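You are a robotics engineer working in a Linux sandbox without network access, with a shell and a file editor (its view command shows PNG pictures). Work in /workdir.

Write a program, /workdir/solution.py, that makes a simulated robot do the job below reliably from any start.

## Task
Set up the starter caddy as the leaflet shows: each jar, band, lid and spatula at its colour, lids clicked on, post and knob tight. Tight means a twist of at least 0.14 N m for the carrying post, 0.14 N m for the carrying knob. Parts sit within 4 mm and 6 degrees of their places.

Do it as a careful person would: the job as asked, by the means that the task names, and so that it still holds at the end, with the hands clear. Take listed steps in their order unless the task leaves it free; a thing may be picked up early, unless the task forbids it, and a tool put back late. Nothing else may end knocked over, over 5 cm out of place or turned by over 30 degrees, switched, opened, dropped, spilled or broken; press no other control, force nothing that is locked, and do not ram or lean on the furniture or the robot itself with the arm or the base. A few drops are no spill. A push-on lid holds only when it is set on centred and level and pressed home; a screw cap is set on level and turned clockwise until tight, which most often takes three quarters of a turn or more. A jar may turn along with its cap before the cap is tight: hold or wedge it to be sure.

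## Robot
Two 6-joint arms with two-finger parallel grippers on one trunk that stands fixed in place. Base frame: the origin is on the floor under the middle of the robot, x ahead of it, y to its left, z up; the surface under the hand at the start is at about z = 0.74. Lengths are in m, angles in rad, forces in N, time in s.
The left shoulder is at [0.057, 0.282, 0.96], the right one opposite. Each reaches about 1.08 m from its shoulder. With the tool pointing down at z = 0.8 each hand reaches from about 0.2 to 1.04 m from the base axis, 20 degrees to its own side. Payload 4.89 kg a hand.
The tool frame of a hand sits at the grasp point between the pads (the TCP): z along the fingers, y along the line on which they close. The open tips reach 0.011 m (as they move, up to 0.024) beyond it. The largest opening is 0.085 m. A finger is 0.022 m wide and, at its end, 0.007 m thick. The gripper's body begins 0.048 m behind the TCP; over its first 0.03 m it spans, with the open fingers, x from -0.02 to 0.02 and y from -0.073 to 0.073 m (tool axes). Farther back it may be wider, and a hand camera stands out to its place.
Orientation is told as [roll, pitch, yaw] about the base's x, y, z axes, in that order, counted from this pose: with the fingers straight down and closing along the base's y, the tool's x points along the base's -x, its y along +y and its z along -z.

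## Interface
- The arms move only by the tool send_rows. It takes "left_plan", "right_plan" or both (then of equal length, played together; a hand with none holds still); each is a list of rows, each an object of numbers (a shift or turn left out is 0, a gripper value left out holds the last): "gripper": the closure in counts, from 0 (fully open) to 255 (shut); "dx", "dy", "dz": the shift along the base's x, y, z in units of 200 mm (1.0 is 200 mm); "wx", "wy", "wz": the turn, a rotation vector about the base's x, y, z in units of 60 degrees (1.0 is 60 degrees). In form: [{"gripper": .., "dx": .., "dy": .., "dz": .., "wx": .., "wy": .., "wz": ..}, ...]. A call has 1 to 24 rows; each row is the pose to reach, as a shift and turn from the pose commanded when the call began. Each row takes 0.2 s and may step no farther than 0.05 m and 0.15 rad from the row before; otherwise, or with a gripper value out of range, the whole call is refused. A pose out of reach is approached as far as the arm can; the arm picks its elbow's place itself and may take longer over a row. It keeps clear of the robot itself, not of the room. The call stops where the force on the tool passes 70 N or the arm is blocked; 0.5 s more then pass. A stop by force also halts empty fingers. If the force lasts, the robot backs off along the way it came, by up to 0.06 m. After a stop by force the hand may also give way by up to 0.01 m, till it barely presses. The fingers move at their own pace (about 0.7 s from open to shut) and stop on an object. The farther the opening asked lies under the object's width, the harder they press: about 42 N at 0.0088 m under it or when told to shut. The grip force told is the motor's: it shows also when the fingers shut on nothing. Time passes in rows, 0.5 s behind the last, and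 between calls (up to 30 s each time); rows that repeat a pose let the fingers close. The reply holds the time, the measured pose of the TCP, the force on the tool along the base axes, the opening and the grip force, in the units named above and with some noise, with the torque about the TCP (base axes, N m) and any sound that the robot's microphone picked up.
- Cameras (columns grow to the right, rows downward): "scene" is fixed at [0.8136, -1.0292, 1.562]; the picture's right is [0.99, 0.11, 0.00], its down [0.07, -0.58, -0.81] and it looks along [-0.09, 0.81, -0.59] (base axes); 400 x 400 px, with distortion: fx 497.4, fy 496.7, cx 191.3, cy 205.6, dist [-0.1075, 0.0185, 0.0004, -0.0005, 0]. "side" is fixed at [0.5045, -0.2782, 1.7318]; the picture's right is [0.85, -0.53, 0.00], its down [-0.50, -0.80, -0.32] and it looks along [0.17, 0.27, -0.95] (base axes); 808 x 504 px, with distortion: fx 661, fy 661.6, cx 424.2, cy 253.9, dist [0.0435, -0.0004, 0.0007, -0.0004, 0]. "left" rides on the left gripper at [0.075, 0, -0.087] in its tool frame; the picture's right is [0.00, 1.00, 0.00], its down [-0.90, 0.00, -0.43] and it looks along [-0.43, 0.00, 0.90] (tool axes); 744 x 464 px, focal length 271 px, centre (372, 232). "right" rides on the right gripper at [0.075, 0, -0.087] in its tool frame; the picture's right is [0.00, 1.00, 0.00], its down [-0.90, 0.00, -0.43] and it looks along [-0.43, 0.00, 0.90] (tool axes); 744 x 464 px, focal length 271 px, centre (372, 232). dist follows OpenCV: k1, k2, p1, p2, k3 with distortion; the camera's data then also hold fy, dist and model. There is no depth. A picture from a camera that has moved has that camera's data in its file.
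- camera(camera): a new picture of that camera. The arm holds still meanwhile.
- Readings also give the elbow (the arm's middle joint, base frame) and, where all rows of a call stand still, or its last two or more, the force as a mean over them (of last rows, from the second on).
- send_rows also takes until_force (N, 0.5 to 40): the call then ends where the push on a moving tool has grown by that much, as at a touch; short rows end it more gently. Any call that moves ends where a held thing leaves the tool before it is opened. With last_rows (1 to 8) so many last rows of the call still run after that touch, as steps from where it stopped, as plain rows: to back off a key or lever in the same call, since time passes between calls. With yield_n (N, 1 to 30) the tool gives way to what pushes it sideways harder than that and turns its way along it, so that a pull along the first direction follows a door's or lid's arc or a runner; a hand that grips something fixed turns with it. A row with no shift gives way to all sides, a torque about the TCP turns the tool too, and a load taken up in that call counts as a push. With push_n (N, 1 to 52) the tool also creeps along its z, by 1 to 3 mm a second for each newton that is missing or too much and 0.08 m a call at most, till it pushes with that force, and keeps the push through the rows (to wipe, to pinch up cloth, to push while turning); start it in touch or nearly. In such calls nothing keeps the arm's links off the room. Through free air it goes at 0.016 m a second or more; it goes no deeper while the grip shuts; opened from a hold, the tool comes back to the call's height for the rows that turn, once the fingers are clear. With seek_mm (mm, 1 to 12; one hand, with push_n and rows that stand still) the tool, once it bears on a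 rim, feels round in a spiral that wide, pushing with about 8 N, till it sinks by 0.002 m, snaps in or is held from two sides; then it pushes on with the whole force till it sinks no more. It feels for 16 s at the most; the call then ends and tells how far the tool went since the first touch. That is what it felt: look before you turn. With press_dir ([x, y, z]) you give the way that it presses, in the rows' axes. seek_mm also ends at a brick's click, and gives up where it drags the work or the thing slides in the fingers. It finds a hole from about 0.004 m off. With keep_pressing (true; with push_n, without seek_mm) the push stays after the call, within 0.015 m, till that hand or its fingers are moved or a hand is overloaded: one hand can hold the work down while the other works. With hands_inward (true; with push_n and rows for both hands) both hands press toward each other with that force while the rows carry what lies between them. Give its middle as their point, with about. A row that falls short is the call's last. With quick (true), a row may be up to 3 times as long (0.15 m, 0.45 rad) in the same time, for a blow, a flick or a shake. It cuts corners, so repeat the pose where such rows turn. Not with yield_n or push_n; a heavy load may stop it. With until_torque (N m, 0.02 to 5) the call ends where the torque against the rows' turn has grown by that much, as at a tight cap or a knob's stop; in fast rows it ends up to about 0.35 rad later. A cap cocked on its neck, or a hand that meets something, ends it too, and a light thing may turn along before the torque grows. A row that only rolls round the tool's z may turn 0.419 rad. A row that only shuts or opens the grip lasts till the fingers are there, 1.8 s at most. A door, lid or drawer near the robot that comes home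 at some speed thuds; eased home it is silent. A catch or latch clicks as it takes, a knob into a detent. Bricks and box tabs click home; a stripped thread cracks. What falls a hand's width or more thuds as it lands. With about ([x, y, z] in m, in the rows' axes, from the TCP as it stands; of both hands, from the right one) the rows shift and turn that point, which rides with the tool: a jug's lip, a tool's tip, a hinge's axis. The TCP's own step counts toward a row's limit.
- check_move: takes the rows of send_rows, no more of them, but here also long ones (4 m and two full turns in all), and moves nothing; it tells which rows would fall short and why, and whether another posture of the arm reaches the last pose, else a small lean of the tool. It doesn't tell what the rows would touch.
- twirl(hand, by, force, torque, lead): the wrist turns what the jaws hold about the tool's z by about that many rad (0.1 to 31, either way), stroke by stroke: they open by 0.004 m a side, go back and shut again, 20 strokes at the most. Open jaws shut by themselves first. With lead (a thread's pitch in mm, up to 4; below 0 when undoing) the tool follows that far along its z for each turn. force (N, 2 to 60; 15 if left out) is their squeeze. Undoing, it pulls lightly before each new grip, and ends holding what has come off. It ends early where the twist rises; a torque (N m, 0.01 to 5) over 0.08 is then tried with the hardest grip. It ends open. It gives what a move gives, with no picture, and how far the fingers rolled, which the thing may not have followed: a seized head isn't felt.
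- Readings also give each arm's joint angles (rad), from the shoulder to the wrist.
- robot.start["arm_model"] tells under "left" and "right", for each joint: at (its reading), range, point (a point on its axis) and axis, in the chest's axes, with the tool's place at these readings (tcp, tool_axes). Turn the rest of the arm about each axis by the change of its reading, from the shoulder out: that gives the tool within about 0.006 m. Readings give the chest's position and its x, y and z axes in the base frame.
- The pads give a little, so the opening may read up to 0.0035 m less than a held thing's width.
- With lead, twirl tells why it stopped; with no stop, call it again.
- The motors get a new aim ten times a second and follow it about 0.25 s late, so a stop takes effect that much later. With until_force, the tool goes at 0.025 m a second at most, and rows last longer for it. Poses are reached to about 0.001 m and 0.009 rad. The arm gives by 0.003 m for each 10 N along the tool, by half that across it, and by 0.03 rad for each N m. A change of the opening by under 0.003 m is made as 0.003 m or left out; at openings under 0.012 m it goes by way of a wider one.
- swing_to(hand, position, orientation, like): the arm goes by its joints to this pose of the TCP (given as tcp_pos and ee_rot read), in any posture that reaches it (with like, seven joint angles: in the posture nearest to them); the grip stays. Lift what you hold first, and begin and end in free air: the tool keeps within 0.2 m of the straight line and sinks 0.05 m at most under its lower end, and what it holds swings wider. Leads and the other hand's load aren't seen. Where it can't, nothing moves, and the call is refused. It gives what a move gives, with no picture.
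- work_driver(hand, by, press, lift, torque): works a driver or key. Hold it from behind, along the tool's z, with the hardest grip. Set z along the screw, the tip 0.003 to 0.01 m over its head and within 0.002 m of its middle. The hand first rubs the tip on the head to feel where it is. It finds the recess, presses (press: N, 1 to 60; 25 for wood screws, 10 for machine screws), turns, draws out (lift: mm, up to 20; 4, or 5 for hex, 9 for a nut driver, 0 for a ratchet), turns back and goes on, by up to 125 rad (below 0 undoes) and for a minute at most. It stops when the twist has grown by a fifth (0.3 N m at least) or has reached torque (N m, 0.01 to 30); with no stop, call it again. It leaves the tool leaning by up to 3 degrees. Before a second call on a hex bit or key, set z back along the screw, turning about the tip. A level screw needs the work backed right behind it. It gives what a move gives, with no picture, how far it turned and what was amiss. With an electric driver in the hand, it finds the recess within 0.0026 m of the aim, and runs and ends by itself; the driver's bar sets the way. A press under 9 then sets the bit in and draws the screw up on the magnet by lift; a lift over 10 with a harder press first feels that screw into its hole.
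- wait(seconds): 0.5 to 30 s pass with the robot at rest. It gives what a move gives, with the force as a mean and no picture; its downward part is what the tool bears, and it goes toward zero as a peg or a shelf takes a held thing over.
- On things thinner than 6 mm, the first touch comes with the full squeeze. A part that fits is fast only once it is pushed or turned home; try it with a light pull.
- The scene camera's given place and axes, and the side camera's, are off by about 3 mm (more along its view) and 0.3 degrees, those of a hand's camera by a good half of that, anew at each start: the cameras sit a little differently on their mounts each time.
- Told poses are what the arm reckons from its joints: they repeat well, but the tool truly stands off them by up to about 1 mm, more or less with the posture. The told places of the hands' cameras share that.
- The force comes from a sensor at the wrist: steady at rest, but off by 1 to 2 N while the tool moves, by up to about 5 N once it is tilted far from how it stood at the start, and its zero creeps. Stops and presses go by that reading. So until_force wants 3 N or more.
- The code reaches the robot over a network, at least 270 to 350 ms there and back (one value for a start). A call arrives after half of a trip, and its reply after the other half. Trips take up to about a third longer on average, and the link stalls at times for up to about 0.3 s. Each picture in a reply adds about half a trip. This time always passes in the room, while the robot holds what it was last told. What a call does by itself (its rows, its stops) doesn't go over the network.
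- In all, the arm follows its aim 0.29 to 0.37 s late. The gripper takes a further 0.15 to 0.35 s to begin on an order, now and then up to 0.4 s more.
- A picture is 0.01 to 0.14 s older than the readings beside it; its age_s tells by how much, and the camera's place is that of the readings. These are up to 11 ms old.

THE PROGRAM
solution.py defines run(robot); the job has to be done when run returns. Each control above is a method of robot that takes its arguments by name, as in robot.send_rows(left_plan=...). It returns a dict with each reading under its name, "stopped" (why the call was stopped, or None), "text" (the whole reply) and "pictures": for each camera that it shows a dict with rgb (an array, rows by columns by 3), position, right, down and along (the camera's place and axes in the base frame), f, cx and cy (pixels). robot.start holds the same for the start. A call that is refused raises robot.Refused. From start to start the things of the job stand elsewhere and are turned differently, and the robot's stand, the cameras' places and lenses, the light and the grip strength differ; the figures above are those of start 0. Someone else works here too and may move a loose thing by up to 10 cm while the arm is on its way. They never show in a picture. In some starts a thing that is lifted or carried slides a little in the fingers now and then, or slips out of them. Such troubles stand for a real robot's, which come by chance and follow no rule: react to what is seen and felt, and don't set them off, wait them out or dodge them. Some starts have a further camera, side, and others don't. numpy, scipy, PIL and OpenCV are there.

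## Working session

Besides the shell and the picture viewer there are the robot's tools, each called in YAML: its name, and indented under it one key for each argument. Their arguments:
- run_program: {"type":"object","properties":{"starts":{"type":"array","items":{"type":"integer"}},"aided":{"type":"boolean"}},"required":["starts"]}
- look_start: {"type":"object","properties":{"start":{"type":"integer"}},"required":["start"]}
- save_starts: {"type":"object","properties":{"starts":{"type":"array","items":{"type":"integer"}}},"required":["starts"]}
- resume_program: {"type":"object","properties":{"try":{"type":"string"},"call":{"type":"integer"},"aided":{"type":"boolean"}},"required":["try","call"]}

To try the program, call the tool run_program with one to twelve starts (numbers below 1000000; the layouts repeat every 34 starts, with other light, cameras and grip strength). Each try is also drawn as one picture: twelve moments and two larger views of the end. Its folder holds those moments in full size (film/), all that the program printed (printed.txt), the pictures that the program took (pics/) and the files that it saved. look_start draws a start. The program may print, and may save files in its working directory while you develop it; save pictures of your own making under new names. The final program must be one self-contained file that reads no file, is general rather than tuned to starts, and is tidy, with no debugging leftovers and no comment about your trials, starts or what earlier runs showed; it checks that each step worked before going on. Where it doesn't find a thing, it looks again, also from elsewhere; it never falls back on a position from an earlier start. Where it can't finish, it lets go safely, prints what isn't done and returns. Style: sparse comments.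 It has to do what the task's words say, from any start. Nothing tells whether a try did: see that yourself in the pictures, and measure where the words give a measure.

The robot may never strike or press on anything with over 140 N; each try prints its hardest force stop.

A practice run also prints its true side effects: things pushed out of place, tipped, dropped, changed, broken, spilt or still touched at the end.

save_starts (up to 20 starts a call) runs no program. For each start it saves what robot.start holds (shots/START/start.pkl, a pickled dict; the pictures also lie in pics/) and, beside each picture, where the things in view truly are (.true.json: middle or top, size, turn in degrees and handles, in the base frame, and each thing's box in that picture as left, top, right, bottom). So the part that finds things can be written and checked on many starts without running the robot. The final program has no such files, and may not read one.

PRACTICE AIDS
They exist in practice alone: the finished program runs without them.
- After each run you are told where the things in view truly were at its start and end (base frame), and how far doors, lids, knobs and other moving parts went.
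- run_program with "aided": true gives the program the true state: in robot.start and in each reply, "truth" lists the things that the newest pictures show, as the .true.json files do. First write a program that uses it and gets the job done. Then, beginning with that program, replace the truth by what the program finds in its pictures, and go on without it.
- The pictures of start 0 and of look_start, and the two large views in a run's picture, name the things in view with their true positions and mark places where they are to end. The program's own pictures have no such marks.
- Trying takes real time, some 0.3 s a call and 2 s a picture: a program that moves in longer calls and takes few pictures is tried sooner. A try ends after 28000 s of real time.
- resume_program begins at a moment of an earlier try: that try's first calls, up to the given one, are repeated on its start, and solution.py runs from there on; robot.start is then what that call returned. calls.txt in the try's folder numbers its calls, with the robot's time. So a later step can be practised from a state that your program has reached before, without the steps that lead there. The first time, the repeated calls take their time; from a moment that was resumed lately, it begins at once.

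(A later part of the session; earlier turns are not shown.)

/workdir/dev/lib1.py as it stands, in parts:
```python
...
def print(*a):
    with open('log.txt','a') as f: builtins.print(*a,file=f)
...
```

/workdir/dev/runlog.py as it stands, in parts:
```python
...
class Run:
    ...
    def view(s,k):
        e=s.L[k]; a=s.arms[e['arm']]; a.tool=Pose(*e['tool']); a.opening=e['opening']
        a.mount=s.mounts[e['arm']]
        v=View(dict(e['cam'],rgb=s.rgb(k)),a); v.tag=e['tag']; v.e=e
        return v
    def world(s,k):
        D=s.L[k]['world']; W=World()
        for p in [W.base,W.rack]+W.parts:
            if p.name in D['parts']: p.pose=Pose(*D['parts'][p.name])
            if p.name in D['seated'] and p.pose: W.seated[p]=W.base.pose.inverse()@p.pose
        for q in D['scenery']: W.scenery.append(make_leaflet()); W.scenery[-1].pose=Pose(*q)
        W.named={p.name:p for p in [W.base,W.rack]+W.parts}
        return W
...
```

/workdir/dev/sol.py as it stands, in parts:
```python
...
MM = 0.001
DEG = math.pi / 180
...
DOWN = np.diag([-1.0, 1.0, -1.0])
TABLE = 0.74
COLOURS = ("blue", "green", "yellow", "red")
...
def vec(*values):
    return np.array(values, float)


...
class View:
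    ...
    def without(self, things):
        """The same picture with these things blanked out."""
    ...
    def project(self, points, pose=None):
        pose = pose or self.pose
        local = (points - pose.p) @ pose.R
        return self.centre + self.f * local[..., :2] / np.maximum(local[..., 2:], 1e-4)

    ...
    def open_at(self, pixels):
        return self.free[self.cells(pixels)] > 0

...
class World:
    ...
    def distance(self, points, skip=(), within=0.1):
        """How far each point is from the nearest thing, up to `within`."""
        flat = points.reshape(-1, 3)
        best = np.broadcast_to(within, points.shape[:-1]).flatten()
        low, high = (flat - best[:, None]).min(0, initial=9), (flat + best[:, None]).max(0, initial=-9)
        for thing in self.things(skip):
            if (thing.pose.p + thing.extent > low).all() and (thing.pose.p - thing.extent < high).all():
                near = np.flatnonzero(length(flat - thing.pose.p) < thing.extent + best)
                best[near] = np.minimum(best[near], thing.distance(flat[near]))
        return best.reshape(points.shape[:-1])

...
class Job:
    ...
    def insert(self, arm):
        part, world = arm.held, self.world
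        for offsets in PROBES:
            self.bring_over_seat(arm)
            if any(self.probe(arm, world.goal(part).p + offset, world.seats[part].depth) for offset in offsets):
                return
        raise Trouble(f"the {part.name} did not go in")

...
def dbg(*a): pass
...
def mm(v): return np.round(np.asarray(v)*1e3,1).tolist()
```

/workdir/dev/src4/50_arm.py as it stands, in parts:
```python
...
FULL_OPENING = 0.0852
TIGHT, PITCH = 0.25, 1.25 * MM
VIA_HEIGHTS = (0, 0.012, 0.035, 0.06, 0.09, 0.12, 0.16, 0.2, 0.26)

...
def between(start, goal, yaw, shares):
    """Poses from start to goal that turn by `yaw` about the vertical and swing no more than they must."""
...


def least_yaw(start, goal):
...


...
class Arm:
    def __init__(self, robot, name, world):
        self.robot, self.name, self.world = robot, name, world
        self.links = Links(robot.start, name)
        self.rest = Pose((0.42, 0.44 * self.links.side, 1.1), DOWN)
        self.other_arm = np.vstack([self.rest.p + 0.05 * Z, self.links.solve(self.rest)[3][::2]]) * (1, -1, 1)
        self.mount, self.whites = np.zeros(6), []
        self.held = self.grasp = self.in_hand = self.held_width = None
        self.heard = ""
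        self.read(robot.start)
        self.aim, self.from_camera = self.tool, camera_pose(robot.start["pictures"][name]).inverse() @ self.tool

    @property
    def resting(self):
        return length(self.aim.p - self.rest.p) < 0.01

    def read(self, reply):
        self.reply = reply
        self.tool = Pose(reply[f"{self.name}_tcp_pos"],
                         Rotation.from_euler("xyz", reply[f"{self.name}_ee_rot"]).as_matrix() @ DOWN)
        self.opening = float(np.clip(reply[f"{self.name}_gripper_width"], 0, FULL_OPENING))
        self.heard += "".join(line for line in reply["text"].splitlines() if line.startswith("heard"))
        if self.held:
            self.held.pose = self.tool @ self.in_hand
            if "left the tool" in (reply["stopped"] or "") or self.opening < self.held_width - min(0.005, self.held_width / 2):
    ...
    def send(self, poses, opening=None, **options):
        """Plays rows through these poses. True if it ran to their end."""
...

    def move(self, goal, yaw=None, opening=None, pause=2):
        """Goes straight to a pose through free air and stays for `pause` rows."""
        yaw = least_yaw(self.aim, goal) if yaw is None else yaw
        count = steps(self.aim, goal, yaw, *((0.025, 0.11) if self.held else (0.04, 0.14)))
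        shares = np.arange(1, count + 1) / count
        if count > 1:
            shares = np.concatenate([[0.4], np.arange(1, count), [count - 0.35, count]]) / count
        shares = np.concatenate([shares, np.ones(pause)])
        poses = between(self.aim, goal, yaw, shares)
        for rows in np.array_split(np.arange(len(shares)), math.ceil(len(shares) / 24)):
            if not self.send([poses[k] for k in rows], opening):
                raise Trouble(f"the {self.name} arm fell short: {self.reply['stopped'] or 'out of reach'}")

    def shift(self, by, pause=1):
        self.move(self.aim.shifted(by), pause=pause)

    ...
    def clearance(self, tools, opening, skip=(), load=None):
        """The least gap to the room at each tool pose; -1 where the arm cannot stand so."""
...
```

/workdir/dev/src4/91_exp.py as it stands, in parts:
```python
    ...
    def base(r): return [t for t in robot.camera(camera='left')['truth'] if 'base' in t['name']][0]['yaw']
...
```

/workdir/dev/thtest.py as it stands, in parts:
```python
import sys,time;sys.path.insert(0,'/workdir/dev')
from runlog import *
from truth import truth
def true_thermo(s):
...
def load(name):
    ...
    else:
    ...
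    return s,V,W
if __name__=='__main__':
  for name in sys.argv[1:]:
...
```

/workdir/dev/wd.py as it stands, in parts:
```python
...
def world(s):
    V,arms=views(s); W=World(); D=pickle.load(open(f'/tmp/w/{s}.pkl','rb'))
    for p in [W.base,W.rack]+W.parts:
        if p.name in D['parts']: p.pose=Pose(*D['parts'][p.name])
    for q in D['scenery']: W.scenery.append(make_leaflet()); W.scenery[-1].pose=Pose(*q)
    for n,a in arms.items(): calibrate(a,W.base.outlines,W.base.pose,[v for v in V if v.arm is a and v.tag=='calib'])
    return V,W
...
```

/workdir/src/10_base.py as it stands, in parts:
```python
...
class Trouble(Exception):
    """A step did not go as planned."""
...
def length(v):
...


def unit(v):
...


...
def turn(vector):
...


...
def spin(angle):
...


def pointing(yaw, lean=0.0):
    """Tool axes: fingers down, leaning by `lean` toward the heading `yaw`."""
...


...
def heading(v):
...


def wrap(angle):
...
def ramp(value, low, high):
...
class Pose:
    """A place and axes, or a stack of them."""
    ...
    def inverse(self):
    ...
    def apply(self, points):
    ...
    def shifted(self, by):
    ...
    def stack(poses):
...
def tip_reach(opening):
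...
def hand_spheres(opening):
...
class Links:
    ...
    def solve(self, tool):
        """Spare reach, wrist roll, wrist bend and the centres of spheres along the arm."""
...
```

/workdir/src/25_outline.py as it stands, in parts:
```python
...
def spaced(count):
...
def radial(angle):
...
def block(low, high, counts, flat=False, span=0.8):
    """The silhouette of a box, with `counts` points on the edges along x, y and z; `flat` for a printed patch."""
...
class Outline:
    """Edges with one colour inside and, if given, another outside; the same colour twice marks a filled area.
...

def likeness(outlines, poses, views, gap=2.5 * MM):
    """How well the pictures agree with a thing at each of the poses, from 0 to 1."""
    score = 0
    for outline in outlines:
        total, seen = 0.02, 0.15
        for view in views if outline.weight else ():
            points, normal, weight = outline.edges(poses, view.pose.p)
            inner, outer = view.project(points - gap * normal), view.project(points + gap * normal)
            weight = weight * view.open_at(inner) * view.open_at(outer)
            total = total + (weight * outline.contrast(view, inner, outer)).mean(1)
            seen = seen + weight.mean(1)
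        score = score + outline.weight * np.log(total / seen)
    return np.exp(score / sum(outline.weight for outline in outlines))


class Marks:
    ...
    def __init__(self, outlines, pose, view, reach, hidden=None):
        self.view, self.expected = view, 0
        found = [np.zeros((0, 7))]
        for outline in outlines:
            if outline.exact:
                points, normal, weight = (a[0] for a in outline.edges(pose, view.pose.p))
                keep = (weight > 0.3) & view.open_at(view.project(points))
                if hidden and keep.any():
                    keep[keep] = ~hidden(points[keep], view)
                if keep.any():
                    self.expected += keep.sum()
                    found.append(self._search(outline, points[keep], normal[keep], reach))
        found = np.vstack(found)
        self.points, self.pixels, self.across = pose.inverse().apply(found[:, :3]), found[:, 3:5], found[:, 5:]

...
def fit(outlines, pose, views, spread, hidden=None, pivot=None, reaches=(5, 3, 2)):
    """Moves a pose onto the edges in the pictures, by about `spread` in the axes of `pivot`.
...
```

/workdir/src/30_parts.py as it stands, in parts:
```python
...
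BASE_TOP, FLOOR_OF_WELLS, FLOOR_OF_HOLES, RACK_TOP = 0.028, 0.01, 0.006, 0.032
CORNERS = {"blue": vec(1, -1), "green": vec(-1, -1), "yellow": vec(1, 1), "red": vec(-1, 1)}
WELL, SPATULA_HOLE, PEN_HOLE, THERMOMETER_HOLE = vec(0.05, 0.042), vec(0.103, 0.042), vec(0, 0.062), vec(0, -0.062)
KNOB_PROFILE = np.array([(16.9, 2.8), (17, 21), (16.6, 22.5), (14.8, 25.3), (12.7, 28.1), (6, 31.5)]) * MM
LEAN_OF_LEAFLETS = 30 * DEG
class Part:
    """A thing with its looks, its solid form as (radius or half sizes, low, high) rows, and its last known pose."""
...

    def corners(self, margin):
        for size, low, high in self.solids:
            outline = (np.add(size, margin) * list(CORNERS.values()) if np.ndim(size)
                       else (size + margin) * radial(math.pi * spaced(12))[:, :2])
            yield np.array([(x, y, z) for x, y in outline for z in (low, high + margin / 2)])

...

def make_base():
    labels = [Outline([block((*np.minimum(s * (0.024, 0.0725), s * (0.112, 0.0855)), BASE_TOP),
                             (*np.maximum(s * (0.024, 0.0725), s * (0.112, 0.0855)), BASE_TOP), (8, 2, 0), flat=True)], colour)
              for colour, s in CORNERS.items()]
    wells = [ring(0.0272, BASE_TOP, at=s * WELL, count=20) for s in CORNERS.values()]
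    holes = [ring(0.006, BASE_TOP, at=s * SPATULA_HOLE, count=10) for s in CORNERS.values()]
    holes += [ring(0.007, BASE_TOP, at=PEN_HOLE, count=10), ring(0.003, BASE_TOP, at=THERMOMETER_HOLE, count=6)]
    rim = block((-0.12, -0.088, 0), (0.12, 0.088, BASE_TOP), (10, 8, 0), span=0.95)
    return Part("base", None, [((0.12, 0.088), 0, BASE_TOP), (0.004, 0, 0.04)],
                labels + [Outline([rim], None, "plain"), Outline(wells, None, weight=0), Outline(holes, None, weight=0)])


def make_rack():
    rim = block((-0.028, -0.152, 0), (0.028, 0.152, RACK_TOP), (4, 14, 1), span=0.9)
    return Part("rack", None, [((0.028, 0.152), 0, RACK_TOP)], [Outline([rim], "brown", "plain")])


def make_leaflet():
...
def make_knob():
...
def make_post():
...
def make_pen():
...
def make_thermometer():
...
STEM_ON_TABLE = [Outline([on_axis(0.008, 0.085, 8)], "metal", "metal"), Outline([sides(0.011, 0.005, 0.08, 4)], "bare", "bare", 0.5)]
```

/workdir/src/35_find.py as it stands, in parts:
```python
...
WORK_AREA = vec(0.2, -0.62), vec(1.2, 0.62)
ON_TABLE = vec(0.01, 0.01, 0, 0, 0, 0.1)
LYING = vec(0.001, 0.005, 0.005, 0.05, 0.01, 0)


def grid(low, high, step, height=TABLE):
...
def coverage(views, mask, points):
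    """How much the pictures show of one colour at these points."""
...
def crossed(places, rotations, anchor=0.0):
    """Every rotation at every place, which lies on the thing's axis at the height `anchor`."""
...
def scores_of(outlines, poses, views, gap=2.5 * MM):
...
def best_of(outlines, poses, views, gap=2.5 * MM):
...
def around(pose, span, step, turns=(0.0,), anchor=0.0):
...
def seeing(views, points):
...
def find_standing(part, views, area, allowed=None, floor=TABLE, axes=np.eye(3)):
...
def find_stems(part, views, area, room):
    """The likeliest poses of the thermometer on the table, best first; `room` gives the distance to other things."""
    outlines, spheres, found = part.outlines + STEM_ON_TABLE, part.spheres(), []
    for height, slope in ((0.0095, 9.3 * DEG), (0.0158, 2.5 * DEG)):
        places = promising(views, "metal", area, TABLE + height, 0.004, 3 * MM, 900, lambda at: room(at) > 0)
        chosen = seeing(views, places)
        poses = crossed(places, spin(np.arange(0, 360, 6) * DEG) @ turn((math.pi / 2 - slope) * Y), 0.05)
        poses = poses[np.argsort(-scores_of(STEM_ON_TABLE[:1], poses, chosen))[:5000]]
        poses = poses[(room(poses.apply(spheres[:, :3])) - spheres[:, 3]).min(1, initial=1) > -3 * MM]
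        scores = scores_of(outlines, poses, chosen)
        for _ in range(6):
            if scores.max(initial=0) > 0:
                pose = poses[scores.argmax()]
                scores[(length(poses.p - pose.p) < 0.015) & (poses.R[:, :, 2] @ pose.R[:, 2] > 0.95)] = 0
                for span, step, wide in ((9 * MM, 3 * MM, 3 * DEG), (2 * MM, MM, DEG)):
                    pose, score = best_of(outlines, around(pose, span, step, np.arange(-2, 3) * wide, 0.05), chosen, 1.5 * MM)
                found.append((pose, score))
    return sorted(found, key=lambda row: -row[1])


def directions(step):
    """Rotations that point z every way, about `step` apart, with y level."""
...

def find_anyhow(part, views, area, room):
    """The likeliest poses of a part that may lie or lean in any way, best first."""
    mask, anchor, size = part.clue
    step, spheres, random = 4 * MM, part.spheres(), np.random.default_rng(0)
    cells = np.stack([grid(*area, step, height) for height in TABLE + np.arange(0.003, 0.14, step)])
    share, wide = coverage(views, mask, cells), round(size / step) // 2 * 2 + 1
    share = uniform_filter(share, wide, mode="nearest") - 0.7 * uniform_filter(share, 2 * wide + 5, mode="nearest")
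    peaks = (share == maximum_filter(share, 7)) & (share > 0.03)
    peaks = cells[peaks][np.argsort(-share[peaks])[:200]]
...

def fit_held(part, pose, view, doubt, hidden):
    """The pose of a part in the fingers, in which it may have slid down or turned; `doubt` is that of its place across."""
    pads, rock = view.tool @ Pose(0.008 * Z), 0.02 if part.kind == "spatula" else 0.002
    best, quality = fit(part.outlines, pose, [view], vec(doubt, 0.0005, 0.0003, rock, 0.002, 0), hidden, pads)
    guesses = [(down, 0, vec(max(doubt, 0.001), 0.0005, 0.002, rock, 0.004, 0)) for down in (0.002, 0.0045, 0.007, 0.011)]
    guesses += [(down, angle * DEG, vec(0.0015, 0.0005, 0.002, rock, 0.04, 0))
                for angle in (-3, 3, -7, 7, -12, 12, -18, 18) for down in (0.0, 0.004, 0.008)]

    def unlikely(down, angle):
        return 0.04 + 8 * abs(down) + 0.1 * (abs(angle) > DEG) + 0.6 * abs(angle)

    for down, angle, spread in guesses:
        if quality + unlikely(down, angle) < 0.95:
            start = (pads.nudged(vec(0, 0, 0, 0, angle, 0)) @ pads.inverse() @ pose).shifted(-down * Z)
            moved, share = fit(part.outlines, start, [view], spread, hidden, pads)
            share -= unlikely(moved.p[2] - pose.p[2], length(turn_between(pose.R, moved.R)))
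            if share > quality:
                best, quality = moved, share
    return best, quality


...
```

View /tmp/b.png

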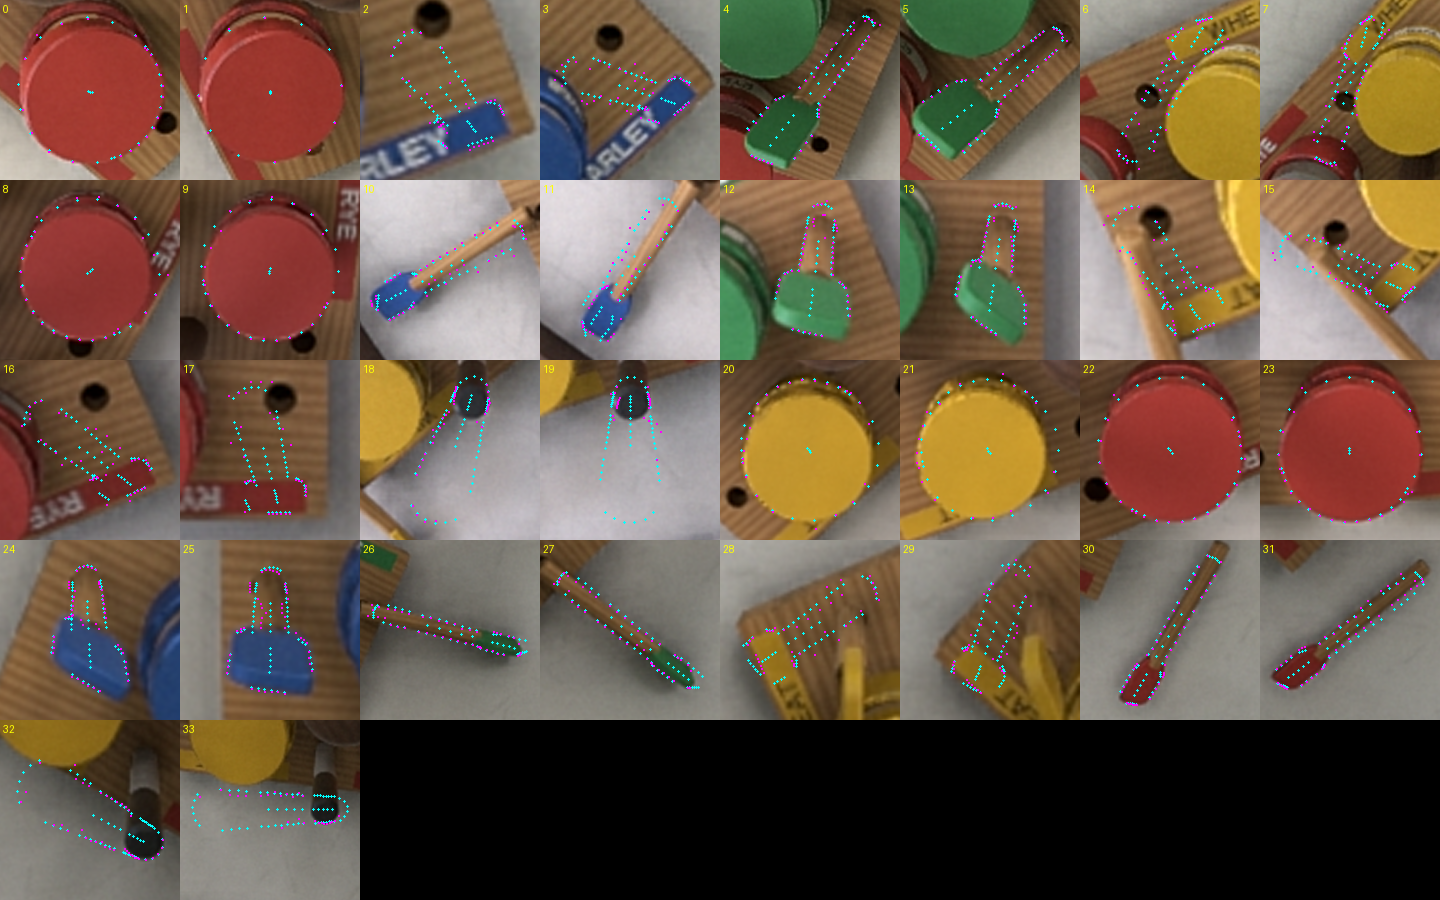

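```bash
cd /workdir && python - <<'E'
p='src/25_outline.py'; s=open(p).read()
s=s.replace('''def likeness(outlines, poses, views, gap=2.5 * MM):''','''def likeness(outlines, poses, views, gap=2.5 * MM, hidden=None):''')
s=s.replace('''            weight = weight * view.open_at(inner) * view.open_at(outer)
''','''            weight = weight * view.open_at(inner) * view.open_at(outer)
            if hidden:
                weight = weight * ~hidden(points, view.pose.p)
''')
s=s.replace("~hidden(points[keep], view)","~hidden(points[keep], view.pose.p)")
open(p,'w').write(s)

p='src/30_parts.py'; s=open(p).read()
s=s.replace('''    def corners(self, margin):''','''    @property
    def middle(self):
        return self.pose.apply(self.height / 2 * Z)

    def corners(self, margin):''')
s=s.replace('''def make_base():
    labels = [Outline([block((*np.minimum(s * (0.024, 0.0725), s * (0.112, 0.0855)), BASE_TOP),
                             (*np.maximum(s * (0.024, 0.0725), s * (0.112, 0.0855)), BASE_TOP), (8, 2, 0), flat=True)], colour)
              for colour, s in CORNERS.items()]
''','''def make_base():
    labels = [Outline([block((*(s * LABEL - LABEL_SIZE), BASE_TOP), (*(s * LABEL + LABEL_SIZE), BASE_TOP), (8, 2, 0), flat=True)], colour)
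              for colour, s in CORNERS.items()]
''')
s=s.replace("KNOB_PROFILE = ","LABEL, LABEL_SIZE = vec(0.068, 0.079), vec(0.044, 0.0065)\nKNOB_PROFILE = ",1)
s=s.replace('''def make_rack():''','''def make_box(pose, size, height):
    box = Part("box", None, [(size, 0, height)], [])
    box.pose = pose
    return box


def make_rack():''')
open(p,'w').write(s)

p='src/35_find.py'; s=open(p).read()
a=s.index('def find_anyhow('); b=s.index('def fit_held(')
s=s[:a]+'''def unrest(part, poses, room):
    """How far each pose is from one in which the part rests on something, without being in the table."""
    spheres = part.spheres()
    centres = poses.apply(spheres[:, :3])
    over_table = centres[..., 2] - TABLE - spheres[:, 3]
    gaps = np.maximum(0, np.minimum(room(centres) - spheres[:, 3], over_table))
    beside = (centres - centres.mean(1, keepdims=True)) @ radial(math.pi * spaced(8)).T
    return np.maximum((gaps[..., None] + 0.5 * np.maximum(0, -beside)).min(1).max(1), -over_table.min(1))


def find_anyhow(part, views, area, room):
    """The likeliest poses of a part that may lie or lean in any way; `room` gives the distance to other things."""
    mask, anchor, size = part.clue
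    step, random = 4 * MM, np.random.default_rng(0)
    cells = np.stack([grid(*area, step, height) for height in TABLE + np.arange(0.003, 0.14, step)])
    share, wide = coverage(views, mask, cells), round(size / step) // 2 * 2 + 1
    share = uniform_filter(share, wide, mode="nearest") - 0.7 * uniform_filter(share, 2 * wide + 5, mode="nearest")
    peaks = (share == maximum_filter(share, 7)) & (share > 0.03)
    peaks = cells[peaks][np.argsort(-share[peaks])[:6]]
    rotations = directions(12 * DEG if size > 0.02 else 8 * DEG)
    if part.kind == "spatula":
        rotations = np.concatenate([rotations @ spin(roll * DEG) for roll in (30, 90, 150)])
    starts, shift = [], max(3 * MM, size / 7)
    for peak in peaks:
        poses = crossed(peak + shift * np.vstack([np.zeros(3), np.eye(3), -np.eye(3)]), rotations, anchor)
        poses = poses[unrest(part, poses, room) < 0.01]
        scores = scores_of(part.outlines, poses, seeing(views, peak), max(2 * MM, size / 10))
        for _ in range(3 if len(scores) else 0):
            starts.append((scores.max(), poses[scores.argmax()]))
            scores[poses.R[:, :, 2] @ starts[-1][1].R[:, 2] > 0.85] = 0
    found = []
    for _, pose in sorted(starts, key=lambda row: -row[0])[:6]:
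        for scale in (1.5, 1, 1, 0.7, 0.5, 0.35, 0.25, 0.15):
            jitter = random.normal(size=(400, 6)) * scale * np.linspace(0, 1, 400)[:, None]
            poses = pose @ Pose(anchor * Z + jitter[:, :3] * shift, turn(jitter[:, 3:] * 10 * DEG)) @ Pose(-anchor * Z)
            scores = scores_of(part.outlines, poses, views, max(1.5 * MM, scale * size / 15))
            pose = poses[np.argmax(scores * ramp(unrest(part, poses, room), 0.04, 0.003))]
        found.append(pose)
    return found


'''+s[b:]
s=s.replace('''                found.append((pose, score))
    return sorted(found, key=lambda row: -row[1])


def directions''','''                found.append((score, pose))
    return [pose for _, pose in sorted(found, key=lambda row: -row[0])]


def directions''')
s=s.replace("LYING = vec(0.001, 0.005, 0.005, 0.05, 0.01, 0)\n","")
open(p,'w').write(s)
E
cat > src/40_world.py <<'E'


# ---------------------------------------------------------------- what stands where

STICKS = ("post", "spatula", "pen", "thermometer")
THREAD_TURNS, PITCH = {"post": 3, "knob": 6}, 1.25 * MM
HOVER = 0.012
LIKELY, SURE = 0.33, 0.45


def tilt_of(pose):
    return np.arccos(np.clip(pose.R[..., 2, 2], -1, 1))


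def upright(pose):
    return tilt_of(pose) < 9 * DEG


class Seat:
    """Where a part's foot goes on the base, and how far it sinks in to get there."""

    def __init__(self, at, floor, mouth):
        self.place, self.depth = vec(*at, floor), mouth - floor


class World:
    def __init__(self):
        self.base, self.rack = make_base(), make_rack()
        self.post, self.knob, self.pen, self.thermometer = make_post(), make_knob(), make_pen(), make_thermometer()
        self.jars, self.bands, self.lids, self.spatulas = (
            [make(colour) for colour in COLOURS] for make in (make_jar, make_band, make_lid, make_spatula))
        self.steps = [[self.post], [self.knob], self.jars, self.bands, self.lids, self.spatulas, [self.pen, self.thermometer]]
        self.parts = sum(self.steps, [])
        self.scenery, self.seated, self.homes, self.last_seen = [], {}, {}, {}
        self.seats = {self.post: Seat((0, 0), 0.0315, 0.0405), self.knob: Seat((0, 0), 0.1608, 0.1655),
                      self.pen: Seat(PEN_HOLE, FLOOR_OF_HOLES, BASE_TOP),
                      self.thermometer: Seat(THERMOMETER_HOLE, FLOOR_OF_HOLES, BASE_TOP)}
        self.needs = {self.knob: self.post}
        for colour, jar, band, lid, spatula in zip(COLOURS, self.jars, self.bands, self.lids, self.spatulas):
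            well = CORNERS[colour] * WELL
            self.seats[jar] = Seat(well, FLOOR_OF_WELLS, BASE_TOP)
            self.seats[band] = Seat(well, FLOOR_OF_WELLS + 0.04, FLOOR_OF_WELLS + 0.078)
            self.seats[lid] = Seat(well, FLOOR_OF_WELLS + 0.0663, FLOOR_OF_WELLS + 0.078)
            self.seats[spatula] = Seat(CORNERS[colour] * SPATULA_HOLE, FLOOR_OF_HOLES, BASE_TOP)
            self.needs.update({band: jar, lid: band})

    def goal(self, part):
        return self.base.pose @ Pose(self.seats[part].place)

    def in_place(self, part):
        local = self.goal(part).inverse() @ part.pose
        thread = THREAD_TURNS.get(part.kind, 0) * PITCH
        return (length(local.p[:2]) < 0.004 and -0.004 - thread < local.p[2] < 0.004 and upright(local)
                and (part.kind != "spatula" or abs(local.R[1, 0]) < math.sin(4 * DEG)))

    def put(self, part, pose):
        part.pose = pose
        self.homes.setdefault(part, pose)
        self.seated.pop(part, None)
        if self.in_place(part):
            self.seated[part] = self.base.pose.inverse() @ pose

    def lose(self, part):
        if part.pose:
            self.last_seen[part] = part.middle
        self.seated.pop(part, None)
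        if part is not self.base:
            part.pose = None

    def set_base(self, pose):
        self.base.pose = pose
        for part, local in self.seated.items():
            part.pose = pose @ local

    def things(self, skip=()):
        return [thing for thing in [self.base, self.rack, *self.parts, *self.scenery] if thing.pose and thing not in skip]

    def loose(self, skip=()):
        return [part for part in self.parts if part.pose and part not in self.seated and part not in skip]

    def distance(self, points, skip=(), within=0.1):
        """How far each point is from the nearest thing, up to `within`."""
        flat = points.reshape(-1, 3)
        best = np.broadcast_to(within, points.shape[:-1]).flatten()
        low, high = (flat - best[:, None]).min(0, initial=9), (flat + best[:, None]).max(0, initial=-9)
        for thing in self.things(skip):
            if (thing.pose.p + thing.extent > low).all() and (thing.pose.p - thing.extent < high).all():
                near = np.flatnonzero(length(flat - thing.pose.p) < thing.extent + best)
                best[near] = np.minimum(best[near], thing.distance(flat[near]))
        return best.reshape(points.shape[:-1])

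    def gap(self, part, poses, skip=()):
        """The distance between other things and a part at each of the poses."""
        spheres = part.spheres()
        return (self.distance(poses.apply(spheres[:, :3]), (part, *skip), 0.05) - spheres[:, 3]).min(-1)

    def floor(self, points):
        """The height of the table, base or rack at these points."""
        level = points * (1, 1, 0) + (TABLE + 0.01) * Z
        return TABLE + np.maximum(BASE_TOP * (self.base.distance(level) < 0.006), RACK_TOP * (self.rack.distance(level) < 0.006))

    def lift_for(self, part):
        """How far a part has to rise to be clear of what it stands in or beside."""
        lifts = np.arange(HOVER, 0.075, 0.002)
        return lifts[np.argmax(self.gap(part, part.pose.shifted(np.outer(lifts, Z))) > 0.009)]

    def neighbour(self, part, within):
        """The loose part that is nearest to this one as it is lifted."""
        spheres = part.spheres()
        points = part.pose.shifted(0.005 * Z).apply(spheres[:, :3])
        gaps = {other: (other.distance(points) - spheres[:, 3]).min() for other in self.loose((part,))}
        return min((other for other in gaps if gaps[other] < within), key=gaps.get, default=None)

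    def resting_places(self, part):
        """Poses, each with its depth, in which a part can be left for a new grasp."""
        if part in self.homes and self.rack.distance(self.homes[part].p + MM * Z) < 0:
            yield self.homes[part], RACK_TOP - FLOOR_OF_HOLES
        hull = cv2.convexHull(np.float32([home.p[:2] for home in self.homes.values()]))
        cells = np.array([cell for cell in grid(*WORK_AREA, 0.015).reshape(-1, 3)
                          if cv2.pointPolygonTest(hull, tuple(map(float, cell[:2])), True) > 0.015]).reshape(-1, 3)
        room = self.distance(cells + 0.01 * Z, (part,), 0.15)
        for _ in range(4 if len(cells) else 0):
            spot = cells[room.argmax()]
            room[length(cells - spot) < 0.1] = 0
            poses = [Pose(spot)] if part.kind in ("post", "knob", "jar", "band", "lid") else []
            if not poses or part.pose.R[2, 2] < -0.3:
                slope, height = (9.3 * DEG, 0.0103) if part is self.thermometer else (0, part.solids[0][0])
                axes = spin(math.pi * spaced(8)) @ turn((math.pi / 2 - slope) * Y) @ spin(math.pi / 2)
                poses += [Pose(spot + height * Z - part.height / 2 * R[:, 2], R) for R in axes]
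            yield from ((pose, 0.0) for pose in poses if self.gap(part, pose) > 0.012)

    def hiding(self, *skip):
        """A test for points that other things hide from an eye."""
        def hidden(points, eye):
            steps = np.minimum.outer(np.arange(0.004, 0.2, 0.006), length(eye - points))
            return (self.distance(points + steps[..., None] * unit(eye - points), (*skip, *self.bands), 0.01) < 0.0015).any(0)
        return hidden

    def vacant(self, part, margin=0.002):
        return lambda places: self.distance(places, (part,), 0.05) > margin

    def rivals(self, part):
        """Things that could be taken for this part."""
        rivals = [other for other in self.things((part,)) if other.clue and other.clue[0] == part.clue[0]] + self.scenery
        if part.colour:
            rivals.append(make_box(self.base.pose @ Pose((*CORNERS[part.colour] * LABEL, BASE_TOP)), LABEL_SIZE, 0))
        return rivals + [self.rack] * (part.clue[0] == "brown")

    def refine(self, part, pose, views, spread=None):
        """Fits a part to the pictures, as far as the way it rests leaves it free."""
        if spread is None and upright(pose):
            lean = 0.04 if part is self.thermometer else 0.005 * (part.kind in STICKS)
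            spread = vec(0.003, 0.003, 0, lean, lean, 0.05 * (part.kind == "spatula"))
        pivot = pose if upright(pose) else Pose(pose.apply(part.height / 2 * Z))
        return fit(part.outlines, pose, seeing(views, pose.apply(np.outer((0, 0.5, 1), Z) * part.height)),
                   vec(0.003, 0.003, 0.001, 0.03, 0.03, 0.05) if spread is None else spread, self.hiding(part), pivot)

    def merit(self, part, pose, views):
        outlines = part.outlines + STEM_ON_TABLE * (part is self.thermometer and pose.p[2] < TABLE + 0.02 and not upright(pose))
        return likeness(outlines, Pose.stack([pose]), views, 1.5 * MM, self.hiding(part))[0]

    def holes(self, part):
        """Every pose in which the part could stand in or on something made for its kind."""
        if part.kind in ("band", "lid"):
            height = self.seats[part].place[2] - FLOOR_OF_WELLS
            return [jar.pose @ Pose(height * Z) for jar in self.jars if jar.pose]
        sunk = THREAD_TURNS.get(part.kind, 0) * PITCH
        return [self.goal(other).shifted(-down * Z) for other in self.parts if other.kind == part.kind for down in {0, sunk}]

    def in_rack(self, part, views):
        slots = self.rack.pose @ Pose(grid((-0.002, -0.14), (0.002, 0.14), 2 * MM, FLOOR_OF_HOLES).reshape(-1, 3))
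        others = [other.pose.p for other in self.things((part, self.rack))]
        return best_of(part.outlines, slots[length(slots.p[:, None] - others).min(1) > 0.025], views, 2 * MM)

    def search(self, part, views, area):
        """The pose of a part that agrees best with the pictures, and how well."""
        def room(points):
            return self.distance(points, (part,), 0.03)

        cleared = [view.without(self.rivals(part)) for view in views]
        turns = np.arange(0, 180, 6) * DEG if part.kind == "spatula" else (0.0,)
        natural = [best_of(part.outlines, around(pose, 2 * MM, MM, turns), views)[0] for pose in self.holes(part)]
        if part.kind in STICKS:
            natural.append(self.in_rack(part, views)[0])
        if part.kind in ("post", "knob", "jar", "band", "lid"):
            natural += [find_standing(part, cleared, area, self.vacant(part), TABLE + up)[0] for up in (0, BASE_TOP)]
        if part is self.thermometer:
            natural += find_stems(part, [view.without(self.things((part,))) for view in views], area, room)[:3]
        odd = find_anyhow(part, cleared, area, room) if np.prod(area[1] - area[0]) < 0.3 else []
        found = [(0.0, None)]
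        for pose, odds in [(pose, 1.0) for pose in natural if pose] + [(pose, 0.9) for pose in odd]:
            pose, quality = self.refine(part, pose, views, None if odds == 1 else np.repeat((0.003, 0.04), 3))
            odds *= ramp(unrest(part, Pose.stack([pose]), room)[0], 0.015, 0.004)
            odds *= ramp(self.gap(part, pose, (self.base, self.rack, self.post, *self.jars * (part.kind != "jar"))), -0.01, -0.003)
            found.append((odds * self.merit(part, pose, views) ** 0.7 * quality ** 0.3, pose))
            dbg('      cand', len(found), round(odds, 2), round(self.merit(part, pose, views), 2), round(quality, 2), mm(pose.p), round(tilt_of(pose) / DEG))  #DBG
        score, pose = max(found, key=lambda row: row[0])
        if part.kind == "band" and pose and pose.R[2, 2] < 0:
            pose = pose @ Pose(part.height * Z, DOWN)
        return pose, score

    def follow(self, part, views):
        """Finds a standing part that has been moved a little way. True if it was found."""
        near = part.pose.p[:2] - 0.13, part.pose.p[:2] + 0.13
        pose, score = find_standing(part, views, near, self.vacant(part, 0.6 * part.radius))
        if score > SURE:
            self.put(part, self.refine(part, pose, views)[0])
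        return score > SURE

    def check_loose(self, views, skip):
        """Notices standing parts that are no longer where they were."""
        for part in self.loose(skip):
            if part.kind not in STICKS and upright(part.pose):
                points = part.pose.apply(part.spheres()[:, :3])
                clear = [view for view in views if view.open_at(view.project(points)).all()
                         and not self.hiding(part)(points, view.pose.p).any()]
                if clear and best_of(part.outlines, around(part.pose, 6 * MM, 2 * MM), clear)[1] < 0.15:
                    dbg('    missing', part.name, self.follow(part, views))  #DBG
                    self.follow(part, views)

    def find_rack(self, views):
        tops = [find_standing(part, views, WORK_AREA, self.vacant(part), TABLE + FLOOR_OF_HOLES) for part in self.spatulas]
        tops = np.array([pose.p for pose, score in tops if score > SURE]).reshape(-1, 3)
        lines = [(np.sum(np.abs(np.cross(tops - a, unit(b - a))[:, 2]) < 0.008) + length(b - a), a, unit(b - a))
                 for a, b in itertools.combinations(tops, 2)]
        if not lines:
            return
        _, middle, along = max(lines, key=lambda row: row[0])
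        axes = spin(heading(along) - math.pi / 2)
        if (middle - self.base.pose.p) @ axes[:, 0] < 0:
            axes = spin(math.pi) @ axes
        places = middle - FLOOR_OF_HOLES * Z + np.outer(np.arange(-0.16, 0.16, 0.002), along)
        pose, score = best_of(self.rack.outlines, crossed(places, axes), views)
        if score > 0.2:
            self.rack.pose, _ = self.refine(self.rack, pose, views, ON_TABLE)
            # The other kit stands behind the rack.
            self.scenery.append(make_box(self.rack.pose @ Pose((0.16, -0.045, 0)), (0.1, 0.155), 0.07))

    def find_parts(self, views):
        for part in [*self.spatulas, self.post, self.pen]:
            pose, score = self.in_rack(part, views)
            dbg('found', part.name, round(score, 2))  #DBG
            if score > SURE:
                self.put(part, self.refine(part, pose, views, ON_TABLE * (1, 1, 0, 0, 0, 0))[0])
        for part in [*self.jars, *self.bands, *self.lids, self.knob]:
            pose, score = find_standing(part, views, WORK_AREA, self.vacant(part, 0.6 * part.radius))
            dbg('found', part.name, round(score, 2))  #DBG
            if score > LIKELY:
                self.put(part, self.refine(part, pose, views)[0])
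E
cat > src/60_grasp.py <<'E'


# ---------------------------------------------------------------- choosing a grasp

ALL_ROUND = np.arange(0, 360, 10) * DEG
ALL_LEANS = np.arange(-180, 180, 7.5) * DEG
STEEPEST = 55 * DEG


class Hold:
    """Where the pads go: the width and height there, how far the tips reach past it, and the way flat faces look."""

    def __init__(self, width, height, past, facing=None, cost=0.0):
        self.width, self.height, self.past, self.facing, self.cost = width, height, past, facing, cost


HOLDS = {"post": [Hold(0.022, 0.106, 0.016), Hold(0.022, 0.06, 0.008, cost=2)],
         "knob": [Hold(0.034, 0.012, 0.008)],
         "jar": [Hold(0.048, 0.064, 0.011), Hold(0.0525, 0.025, 0.008, cost=3)],
         "band": [Hold(0.058, 0.007, 0.0045)],
         "lid": [Hold(0.055, 0.008, 0.005)],
         "spatula": [Hold(0.006, 0.117, 0.012, 0.0), Hold(0.021, 0.117, 0.012, math.pi / 2, 0.5), Hold(0.011, 0.06, 0.006, cost=4)],
         "pen": [Hold(0.014, 0.11, 0.014), Hold(0.013, 0.05, 0.006, cost=2)],
         "thermometer": [Hold(0.036, 0.105, 0.007), Hold(0.005, 0.078, 0.005, cost=2)]}
FINGERTIPS = Hold(0.02, 0.02, 0.0)


def backed(part, pose, tools, width, share=1.0):
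    """The tool poses drawn back along the fingers till these are clear of the part."""
    spheres = part.spheres()
    highest = ((tools.inverse() @ pose).apply(spheres[:, :3])[..., 2] - spheres[:, 3]).min(-1)
    return tools @ Pose(np.multiply.outer(-share * np.clip(tip_reach(width) - highest + 0.03, 0.045, 0.1), Z))


def rate(arm, part, pose, tools, width, opening, lift):
    """The cost of each tool pose for taking or leaving a part at a pose: coming, going and `lift` upward."""
    lean = math.pi - tilt_of(tools)
    gap = np.where(lean < STEEPEST, 1.0, -1.0)
    for checked, wide in ((tools, width), (tools, opening), (backed(part, pose, tools, width), opening),
                          (backed(part, pose, tools, width, 0.5), opening),
                          (tools.shifted(lift * Z), width), (tools.shifted(lift / 2 * Z), width)):
        live = gap > 0.001
        if live.any():
            gap[live] = np.minimum(gap[live], arm.clearance(checked[live], wide, (part,)))
    spare, roll, bend, _ = arm.links.solve(tools.shifted(lift * Z))
    cost = (2.5 * ramp(gap, 0.011, 0.001) ** 2 + 0.6 * ramp(spare, 0.05, 0.008) + 0.05 * roll ** 2
            + 0.5 * ramp(bend, 35 * DEG, 62 * DEG) + 0.25 * (lean / (20 * DEG)) ** 2 + 0.15 * (lean > 2 * DEG))
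    return np.where(gap > 0.001, cost, np.inf), roll


class Ways:
    """The ways in which one arm can take a part at one hold, as tool poses in the part's frame with their costs."""

    def __init__(self, arm, part, hold, gap, leans=ALL_LEANS):
        self.arm, self.part, self.hold = arm, part, hold
        self.opening = min(FULL_OPENING, hold.width + 2 * gap)
        up = part.pose.R[2]
        spins = ALL_ROUND + heading(up) if hold.facing is None else vec(0, math.pi) + hold.facing
        spins, leans = (a.ravel() for a in np.meshgrid(spins, leans))
        axes = pointing(spins, leans)
        possible = (up @ axes[:, :, 2].T < -math.cos(STEEPEST)) & (np.abs(up @ axes[:, :, 1].T) < 0.75)
        axes, leans = axes[possible], leans[possible]
        tools, rise, enough = self._above_floor(axes)
        hand = hand_spheres(hold.width)
        enough &= (part.distance((part.pose @ tools).apply(hand[:, :3])) - hand[:, 3]).min(1) > -0.002
        tools, leans, rise = tools[enough], leans[enough], rise[enough]
        cost, rolls = rate(arm, part, part.pose, part.pose @ tools, hold.width, self.opening, arm.world.lift_for(part))
        hides = (leans < -DEG) * (2.0 if part.kind == "thermometer" else 0.4)
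        cost += hold.cost + hides + 100 * rise + 4 * (tools.R[:, :, 1] @ up) ** 2 + 0.5 * (gap < 0.008) + 0.15 * arm.resting
        order = np.argsort(cost)[:np.isfinite(cost).sum()]
        self.tools, self.leans, self.rolls, self.costs = tools[order], leans[order], rolls[order], cost[order]

    def _above_floor(self, axes):
        """Tool poses at the hold, raised where a pad's corner would meet the floor, and whether they still hold."""
        hold, pose = self.hold, self.part.pose
        centre, up = pose.apply(hold.height * Z), pose.R[2] @ axes
        across = (hold.width / 2 + 0.004) * axes[:, :, 1] @ pose.R.T
        free = centre[2] - np.maximum(self.arm.world.floor(centre + across), self.arm.world.floor(centre - across))
        corner = -up[:, 2] * hold.past + np.abs(up[:, 0]) * 0.011
        steep = length(up[:, ::2])
        rise = np.maximum(0, corner + np.abs(up[:, 1]) * (self.opening / 2 + 0.007) + 0.002 - free) / steep
        shift = rise[:, None] * unit(up * (1, 0, 1)) - (tip_reach(hold.width) - hold.past) * Z
        return Pose(hold.height * Z, axes) @ Pose(shift), rise, corner / steep - rise > 0.003 - 0.18 * hold.width

    def plan(self, goal=None, depth=0.0, spins=ALL_ROUND):
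        """The cheapest of them that also allows leaving the part at a goal, turned about its axis by one of `spins`."""
        if goal is None or not len(self.costs):
            return Plan(self, 0, self.costs[0]) if len(self.costs) else None
        rows = np.unique(self.leans, return_index=True)[1] if len(spins) > 2 else np.arange(len(self.costs))
        rows, spins = (a.ravel() for a in np.meshgrid(rows, spins))
        poses = goal @ Pose(np.zeros(3), spin(spins))
        cost, rolls = rate(self.arm, self.part, poses, poses @ self.tools[rows], self.hold.width, self.hold.width + 0.01, depth + HOVER)
        cost += self.costs[rows] + 0.08 * np.abs(rolls - self.rolls[rows])
        return Plan(self, rows[cost.argmin()], cost.min(), goal, depth) if np.isfinite(cost.min()) else None


class Plan:
    """One way to take a part, and where to leave it."""

    def __init__(self, ways, row, cost, goal=None, depth=0.0):
        self.arm, self.part, self.hold, self.opening = ways.arm, ways.part, ways.hold, ways.opening
        self.tool, self.lean, self.cost, self.goal, self.depth = ways.tools[row], ways.leans[row], cost, goal, depth
        self.halfway = False

    @property
    def target(self):
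        return self.part.pose @ self.tool

    @property
    def approach(self):
        return backed(self.part, self.part.pose, self.target, self.hold.width)


def cheapest(plans):
    return min(filter(None, plans), key=lambda plan: plan.cost, default=None)


def ways_to_take(arms, part):
    holds = [hold for hold in HOLDS[part.kind] if hold.cost < 1 or not upright(part.pose)]
    return [Ways(arm, part, hold, gap) for arm in arms for hold in holds for gap in (0.009, 0.005)]


def spins_in_seat(part):
    return vec(0, math.pi) if part.kind == "spatula" else ALL_ROUND


def plan_to_seat(world, ways):
    return cheapest(way.plan(world.goal(way.part), world.seats[way.part].depth, spins_in_seat(way.part)) for way in ways)


def plan_to_carry(arms, world, part, aside=False):
    """The best way to bring a part to its seat, or else to a place where it can be taken better."""
    ways, now = ways_to_take(arms, part), part.pose
    best = None if aside else plan_to_seat(world, ways)
    if best and (best.cost < 6 or upright(now)):
        return best
    halfway = [cheapest(way.plan(pose, depth) for way in ways) for pose, depth in world.resting_places(part)]
    for plan in sorted(filter(None, halfway), key=lambda plan: plan.cost)[:16]:
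        if best and plan.cost + 3 > best.cost:
            break
        part.pose = plan.goal
        then = plan_to_seat(world, ways_to_take(arms, part))
        part.pose = now
        if then or aside or plan.goal.R[2, 2] > now.R[2, 2] + 0.6:
            plan.halfway, plan.cost = True, plan.cost + 2 + (then.cost if then else 12)
            best = cheapest([best, plan])
    return best
E
python - <<'E'
p='/workdir/src/50_arm.py'; s=open(p).read()
s=s.replace("TIGHT, PITCH = 0.25, 1.25 * MM\n","TIGHT = 0.25\n")
s=s.replace("self.held = self.grasp = self.in_hand = self.held_width = None","self.held = self.in_hand = self.taken_from = None\n        self.held_width = FULL_OPENING")
a=s.index('    def move(self, goal'); b=s.index('    def shift(')
s=s[:a]+'''    def move(self, goal, yaw=None, opening=None, pause=2, again=True):
        """Goes straight to a pose through free air and stays for `pause` rows."""
        yaw = least_yaw(self.aim, goal) if yaw is None else yaw
        count = steps(self.aim, goal, yaw, *((0.025, 0.11) if self.held else (0.04, 0.14)))
        shares = np.arange(1, count + 1) / count
        if count > 1:
            shares = np.concatenate([[0.4], np.arange(1, count), [count - 0.35, count]]) / count
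        shares = np.concatenate([shares, np.ones(pause)])
        poses = between(self.aim, goal, yaw, shares)
        for rows in np.array_split(np.arange(len(shares)), math.ceil(len(shares) / 24)):
            if not self.send([poses[k] for k in rows], opening):
                if self.reply["stopped"] or not again:
                    raise Trouble(f"the {self.name} arm fell short: {self.reply['stopped'] or 'out of reach'}")
                left = yaw * (1 - shares[rows[-1]])
                return self.move(goal, left + wrap(least_yaw(self.aim, goal) - left), opening, pause, False)

'''+s[b:]
open(p,'w').write(s)
E
python build.py; cat > dev/plantest.py <<'E'
import sys,time;sys.path.insert(0,'/workdir/dev')
from thtest import *
class FakeRobot:
    start=pickle.load(open('/workdir/shots/0/start.pkl','rb'))
def state(name):
    s=int(name.split('start')[1]); W=World()
    D=pickle.load(open(f'/tmp/w/{s}.pkl' if name.startswith('008') else f'/workdir/runs/{name}/world.pkl','rb'))
    for p in [W.base,W.rack]+W.parts:
        if p.name in D['parts']: p.pose=Pose(*D['parts'][p.name])
    for q in D['scenery']: W.scenery.append(make_leaflet()); W.scenery[-1].pose=Pose(*q)
    W.scenery.append(make_box(W.rack.pose @ Pose((0.16, -0.045, 0)), (0.1, 0.155), 0.07))
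    T=true_thermo(s); W.thermometer.pose=T
    for p in W.parts: W.put(p,p.pose)
    FakeRobot.start.setdefault('text',''); FakeRobot.start.setdefault('stopped',None)
    return W,[Arm(FakeRobot,n,W) for n in ('left','right')]
def tell(p): return p and f"{p.arm.name[0]} w{p.hold.width*1e3:.0f} l{p.lean/DEG:.0f} roll{math.degrees(math.asin(p.target.R[2,1])):.0f} c{p.cost:.1f}{' HALF' if p.halfway else ''}"
if __name__=='__main__':
  for name in sys.argv[2:]:
    W,arms=state(name); out=[]; t=time.time()
    for part in W.parts:
        if sys.argv[1]=='all' or part is W.thermometer:
            for _ in range(3):
                p=plan_to_carry(arms,W,part); out.append(f"{part.name.split()[-1][:3]}:{tell(p)}")
                if not p or not p.halfway: break
                W.put(part,p.goal)
        W.put(part,W.goal(part).shifted(-THREAD_TURNS.get(part.kind,0)*PITCH*Z))
    print(name,round(time.time()-t,1),' | '.join(out),flush=True)
E
python dev/plantest.py all 013_start56 013_start68; python dev/plantest.py t $(ls runs | grep 008_) 010_start5 010_start1 > /tmp/o1 2>&1 & cd /workdir; python dev/plantest.py t $(ls runs | grep 013_) 012_start6 012_start12 > /tmp/o2 2>&1; wait; cat /tmp/o1 /tmp/o2
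```

```text
013_start56 12.9 pos:r w22 l15 roll0 c0.6 | kno:l w34 l0 roll0 c0.0 | jar:l w48 l0 roll0 c0.5 | jar:l w48 l0 roll0 c0.6 | jar:r w48 l0 roll0 c0.6 | jar:r w48 l15 roll0 c0.6 | ban:r w58 l0 roll0 c1.3 | ban:r w58 l0 roll0 c1.3 | ban:r w58 l0 roll0 c1.5 | ban:r w58 l0 roll0 c1.8 | lid:l w55 l0 roll0 c1.7 | lid:l w55 l0 roll0 c1.7 | lid:r w55 l0 roll0 c1.7 | lid:l w55 l0 roll0 c1.7 | spa:r w21 l0 roll0 c0.8 | spa:r w21 l0 roll0 c0.7 | spa:r w6 l0 roll0 c0.4 | spa:r w21 l0 roll0 c0.7 | pen:r w14 l0 roll0 c0.1 | the:l w36 l45 roll-0 c3.3
013_start68 11.8 pos:r w22 l15 roll0 c1.1 | kno:r w34 l0 roll0 c0.0 | jar:l w48 l0 roll0 c0.5 | jar:l w48 l15 roll0 c0.6 | jar:r w48 l0 roll0 c0.5 | jar:r w48 l0 roll0 c0.6 | ban:r w58 l0 roll0 c1.7 | ban:l w58 l0 roll0 c1.5 | ban:r w58 l0 roll0 c1.2 | ban:r w58 l0 roll0 c1.3 | lid:l w55 l0 roll0 c1.7 | lid:r w55 l0 roll0 c1.7 | lid:r w55 l0 roll0 c1.7 | lid:l w55 l0 roll0 c1.7 | spa:r w21 l0 roll0 c0.5 | spa:r w21 l0 roll0 c0.6 | spa:r w6 l15 roll0 c1.1 | spa:r w21 l0 roll0 c0.6 | pen:r w14 l0 roll0 c0.0 | the:r w36 l38 roll-30 c5.8
008_start11 0.3 the:l w36 l45 roll-20 c4.6
008_start15 0.2 the:r w36 l45 roll20 c5.6
008_start17 14.5 the:l w36 l82 roll-0 c4.7 HALF | the:r w36 l52 roll-0 c2.6
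008_start28 18.2 the:r w36 l75 roll10 c5.5 HALF | the:r w36 l38 roll-0 c2.4
008_start29 0.6 the:r w36 l0 roll0 c0.3
008_start3 0.1 the:None
008_start32 0.6 the:l w36 l38 roll20 c4.2
008_start4 16.7 the:r w36 l38 roll-20 c6.4
008_start42 12.9 the:r w5 l98 roll30 c11.2 HALF | the:r w36 l45 roll-0 c2.4
008_start7 0.5 the:r w36 l38 roll-0 c2.9
010_start5 13.0 the:r w5 l52 roll-20 c6.6
010_start1 0.6 the:r w36 l38 roll-0 c2.8
013_start35 0.6 the:r w36 l38 roll-0 c2.8
013_start37 0.1 the:None
013_start38 16.1 the:r w36 l38 roll-20 c6.1
013_start43 0.6 the:r w36 l7 roll1 c0.4
013_start48 0.8 the:r w36 l52 roll-0 c2.9
013_start54 0.7 the:r w36 l0 roll1 c0.4
013_start56 0.5 the:l w36 l45 roll-0 c3.3
013_start58 0.9 the:l w36 l45 roll-0 c2.4
013_start61 0.2 the:l w36 l52 roll-10 c3.5
013_start65 0.3 the:r w36 l52 roll10 c3.3
013_start66 0.5 the:l w36 l52 roll10 c4.0
013_start68 0.3 the:r w36 l38 roll-30 c5.8
012_start6 0.7 the:r w36 l0 roll0 c0.2
012_start12 0.7 the:r w36 l0 roll0 c0.3
```

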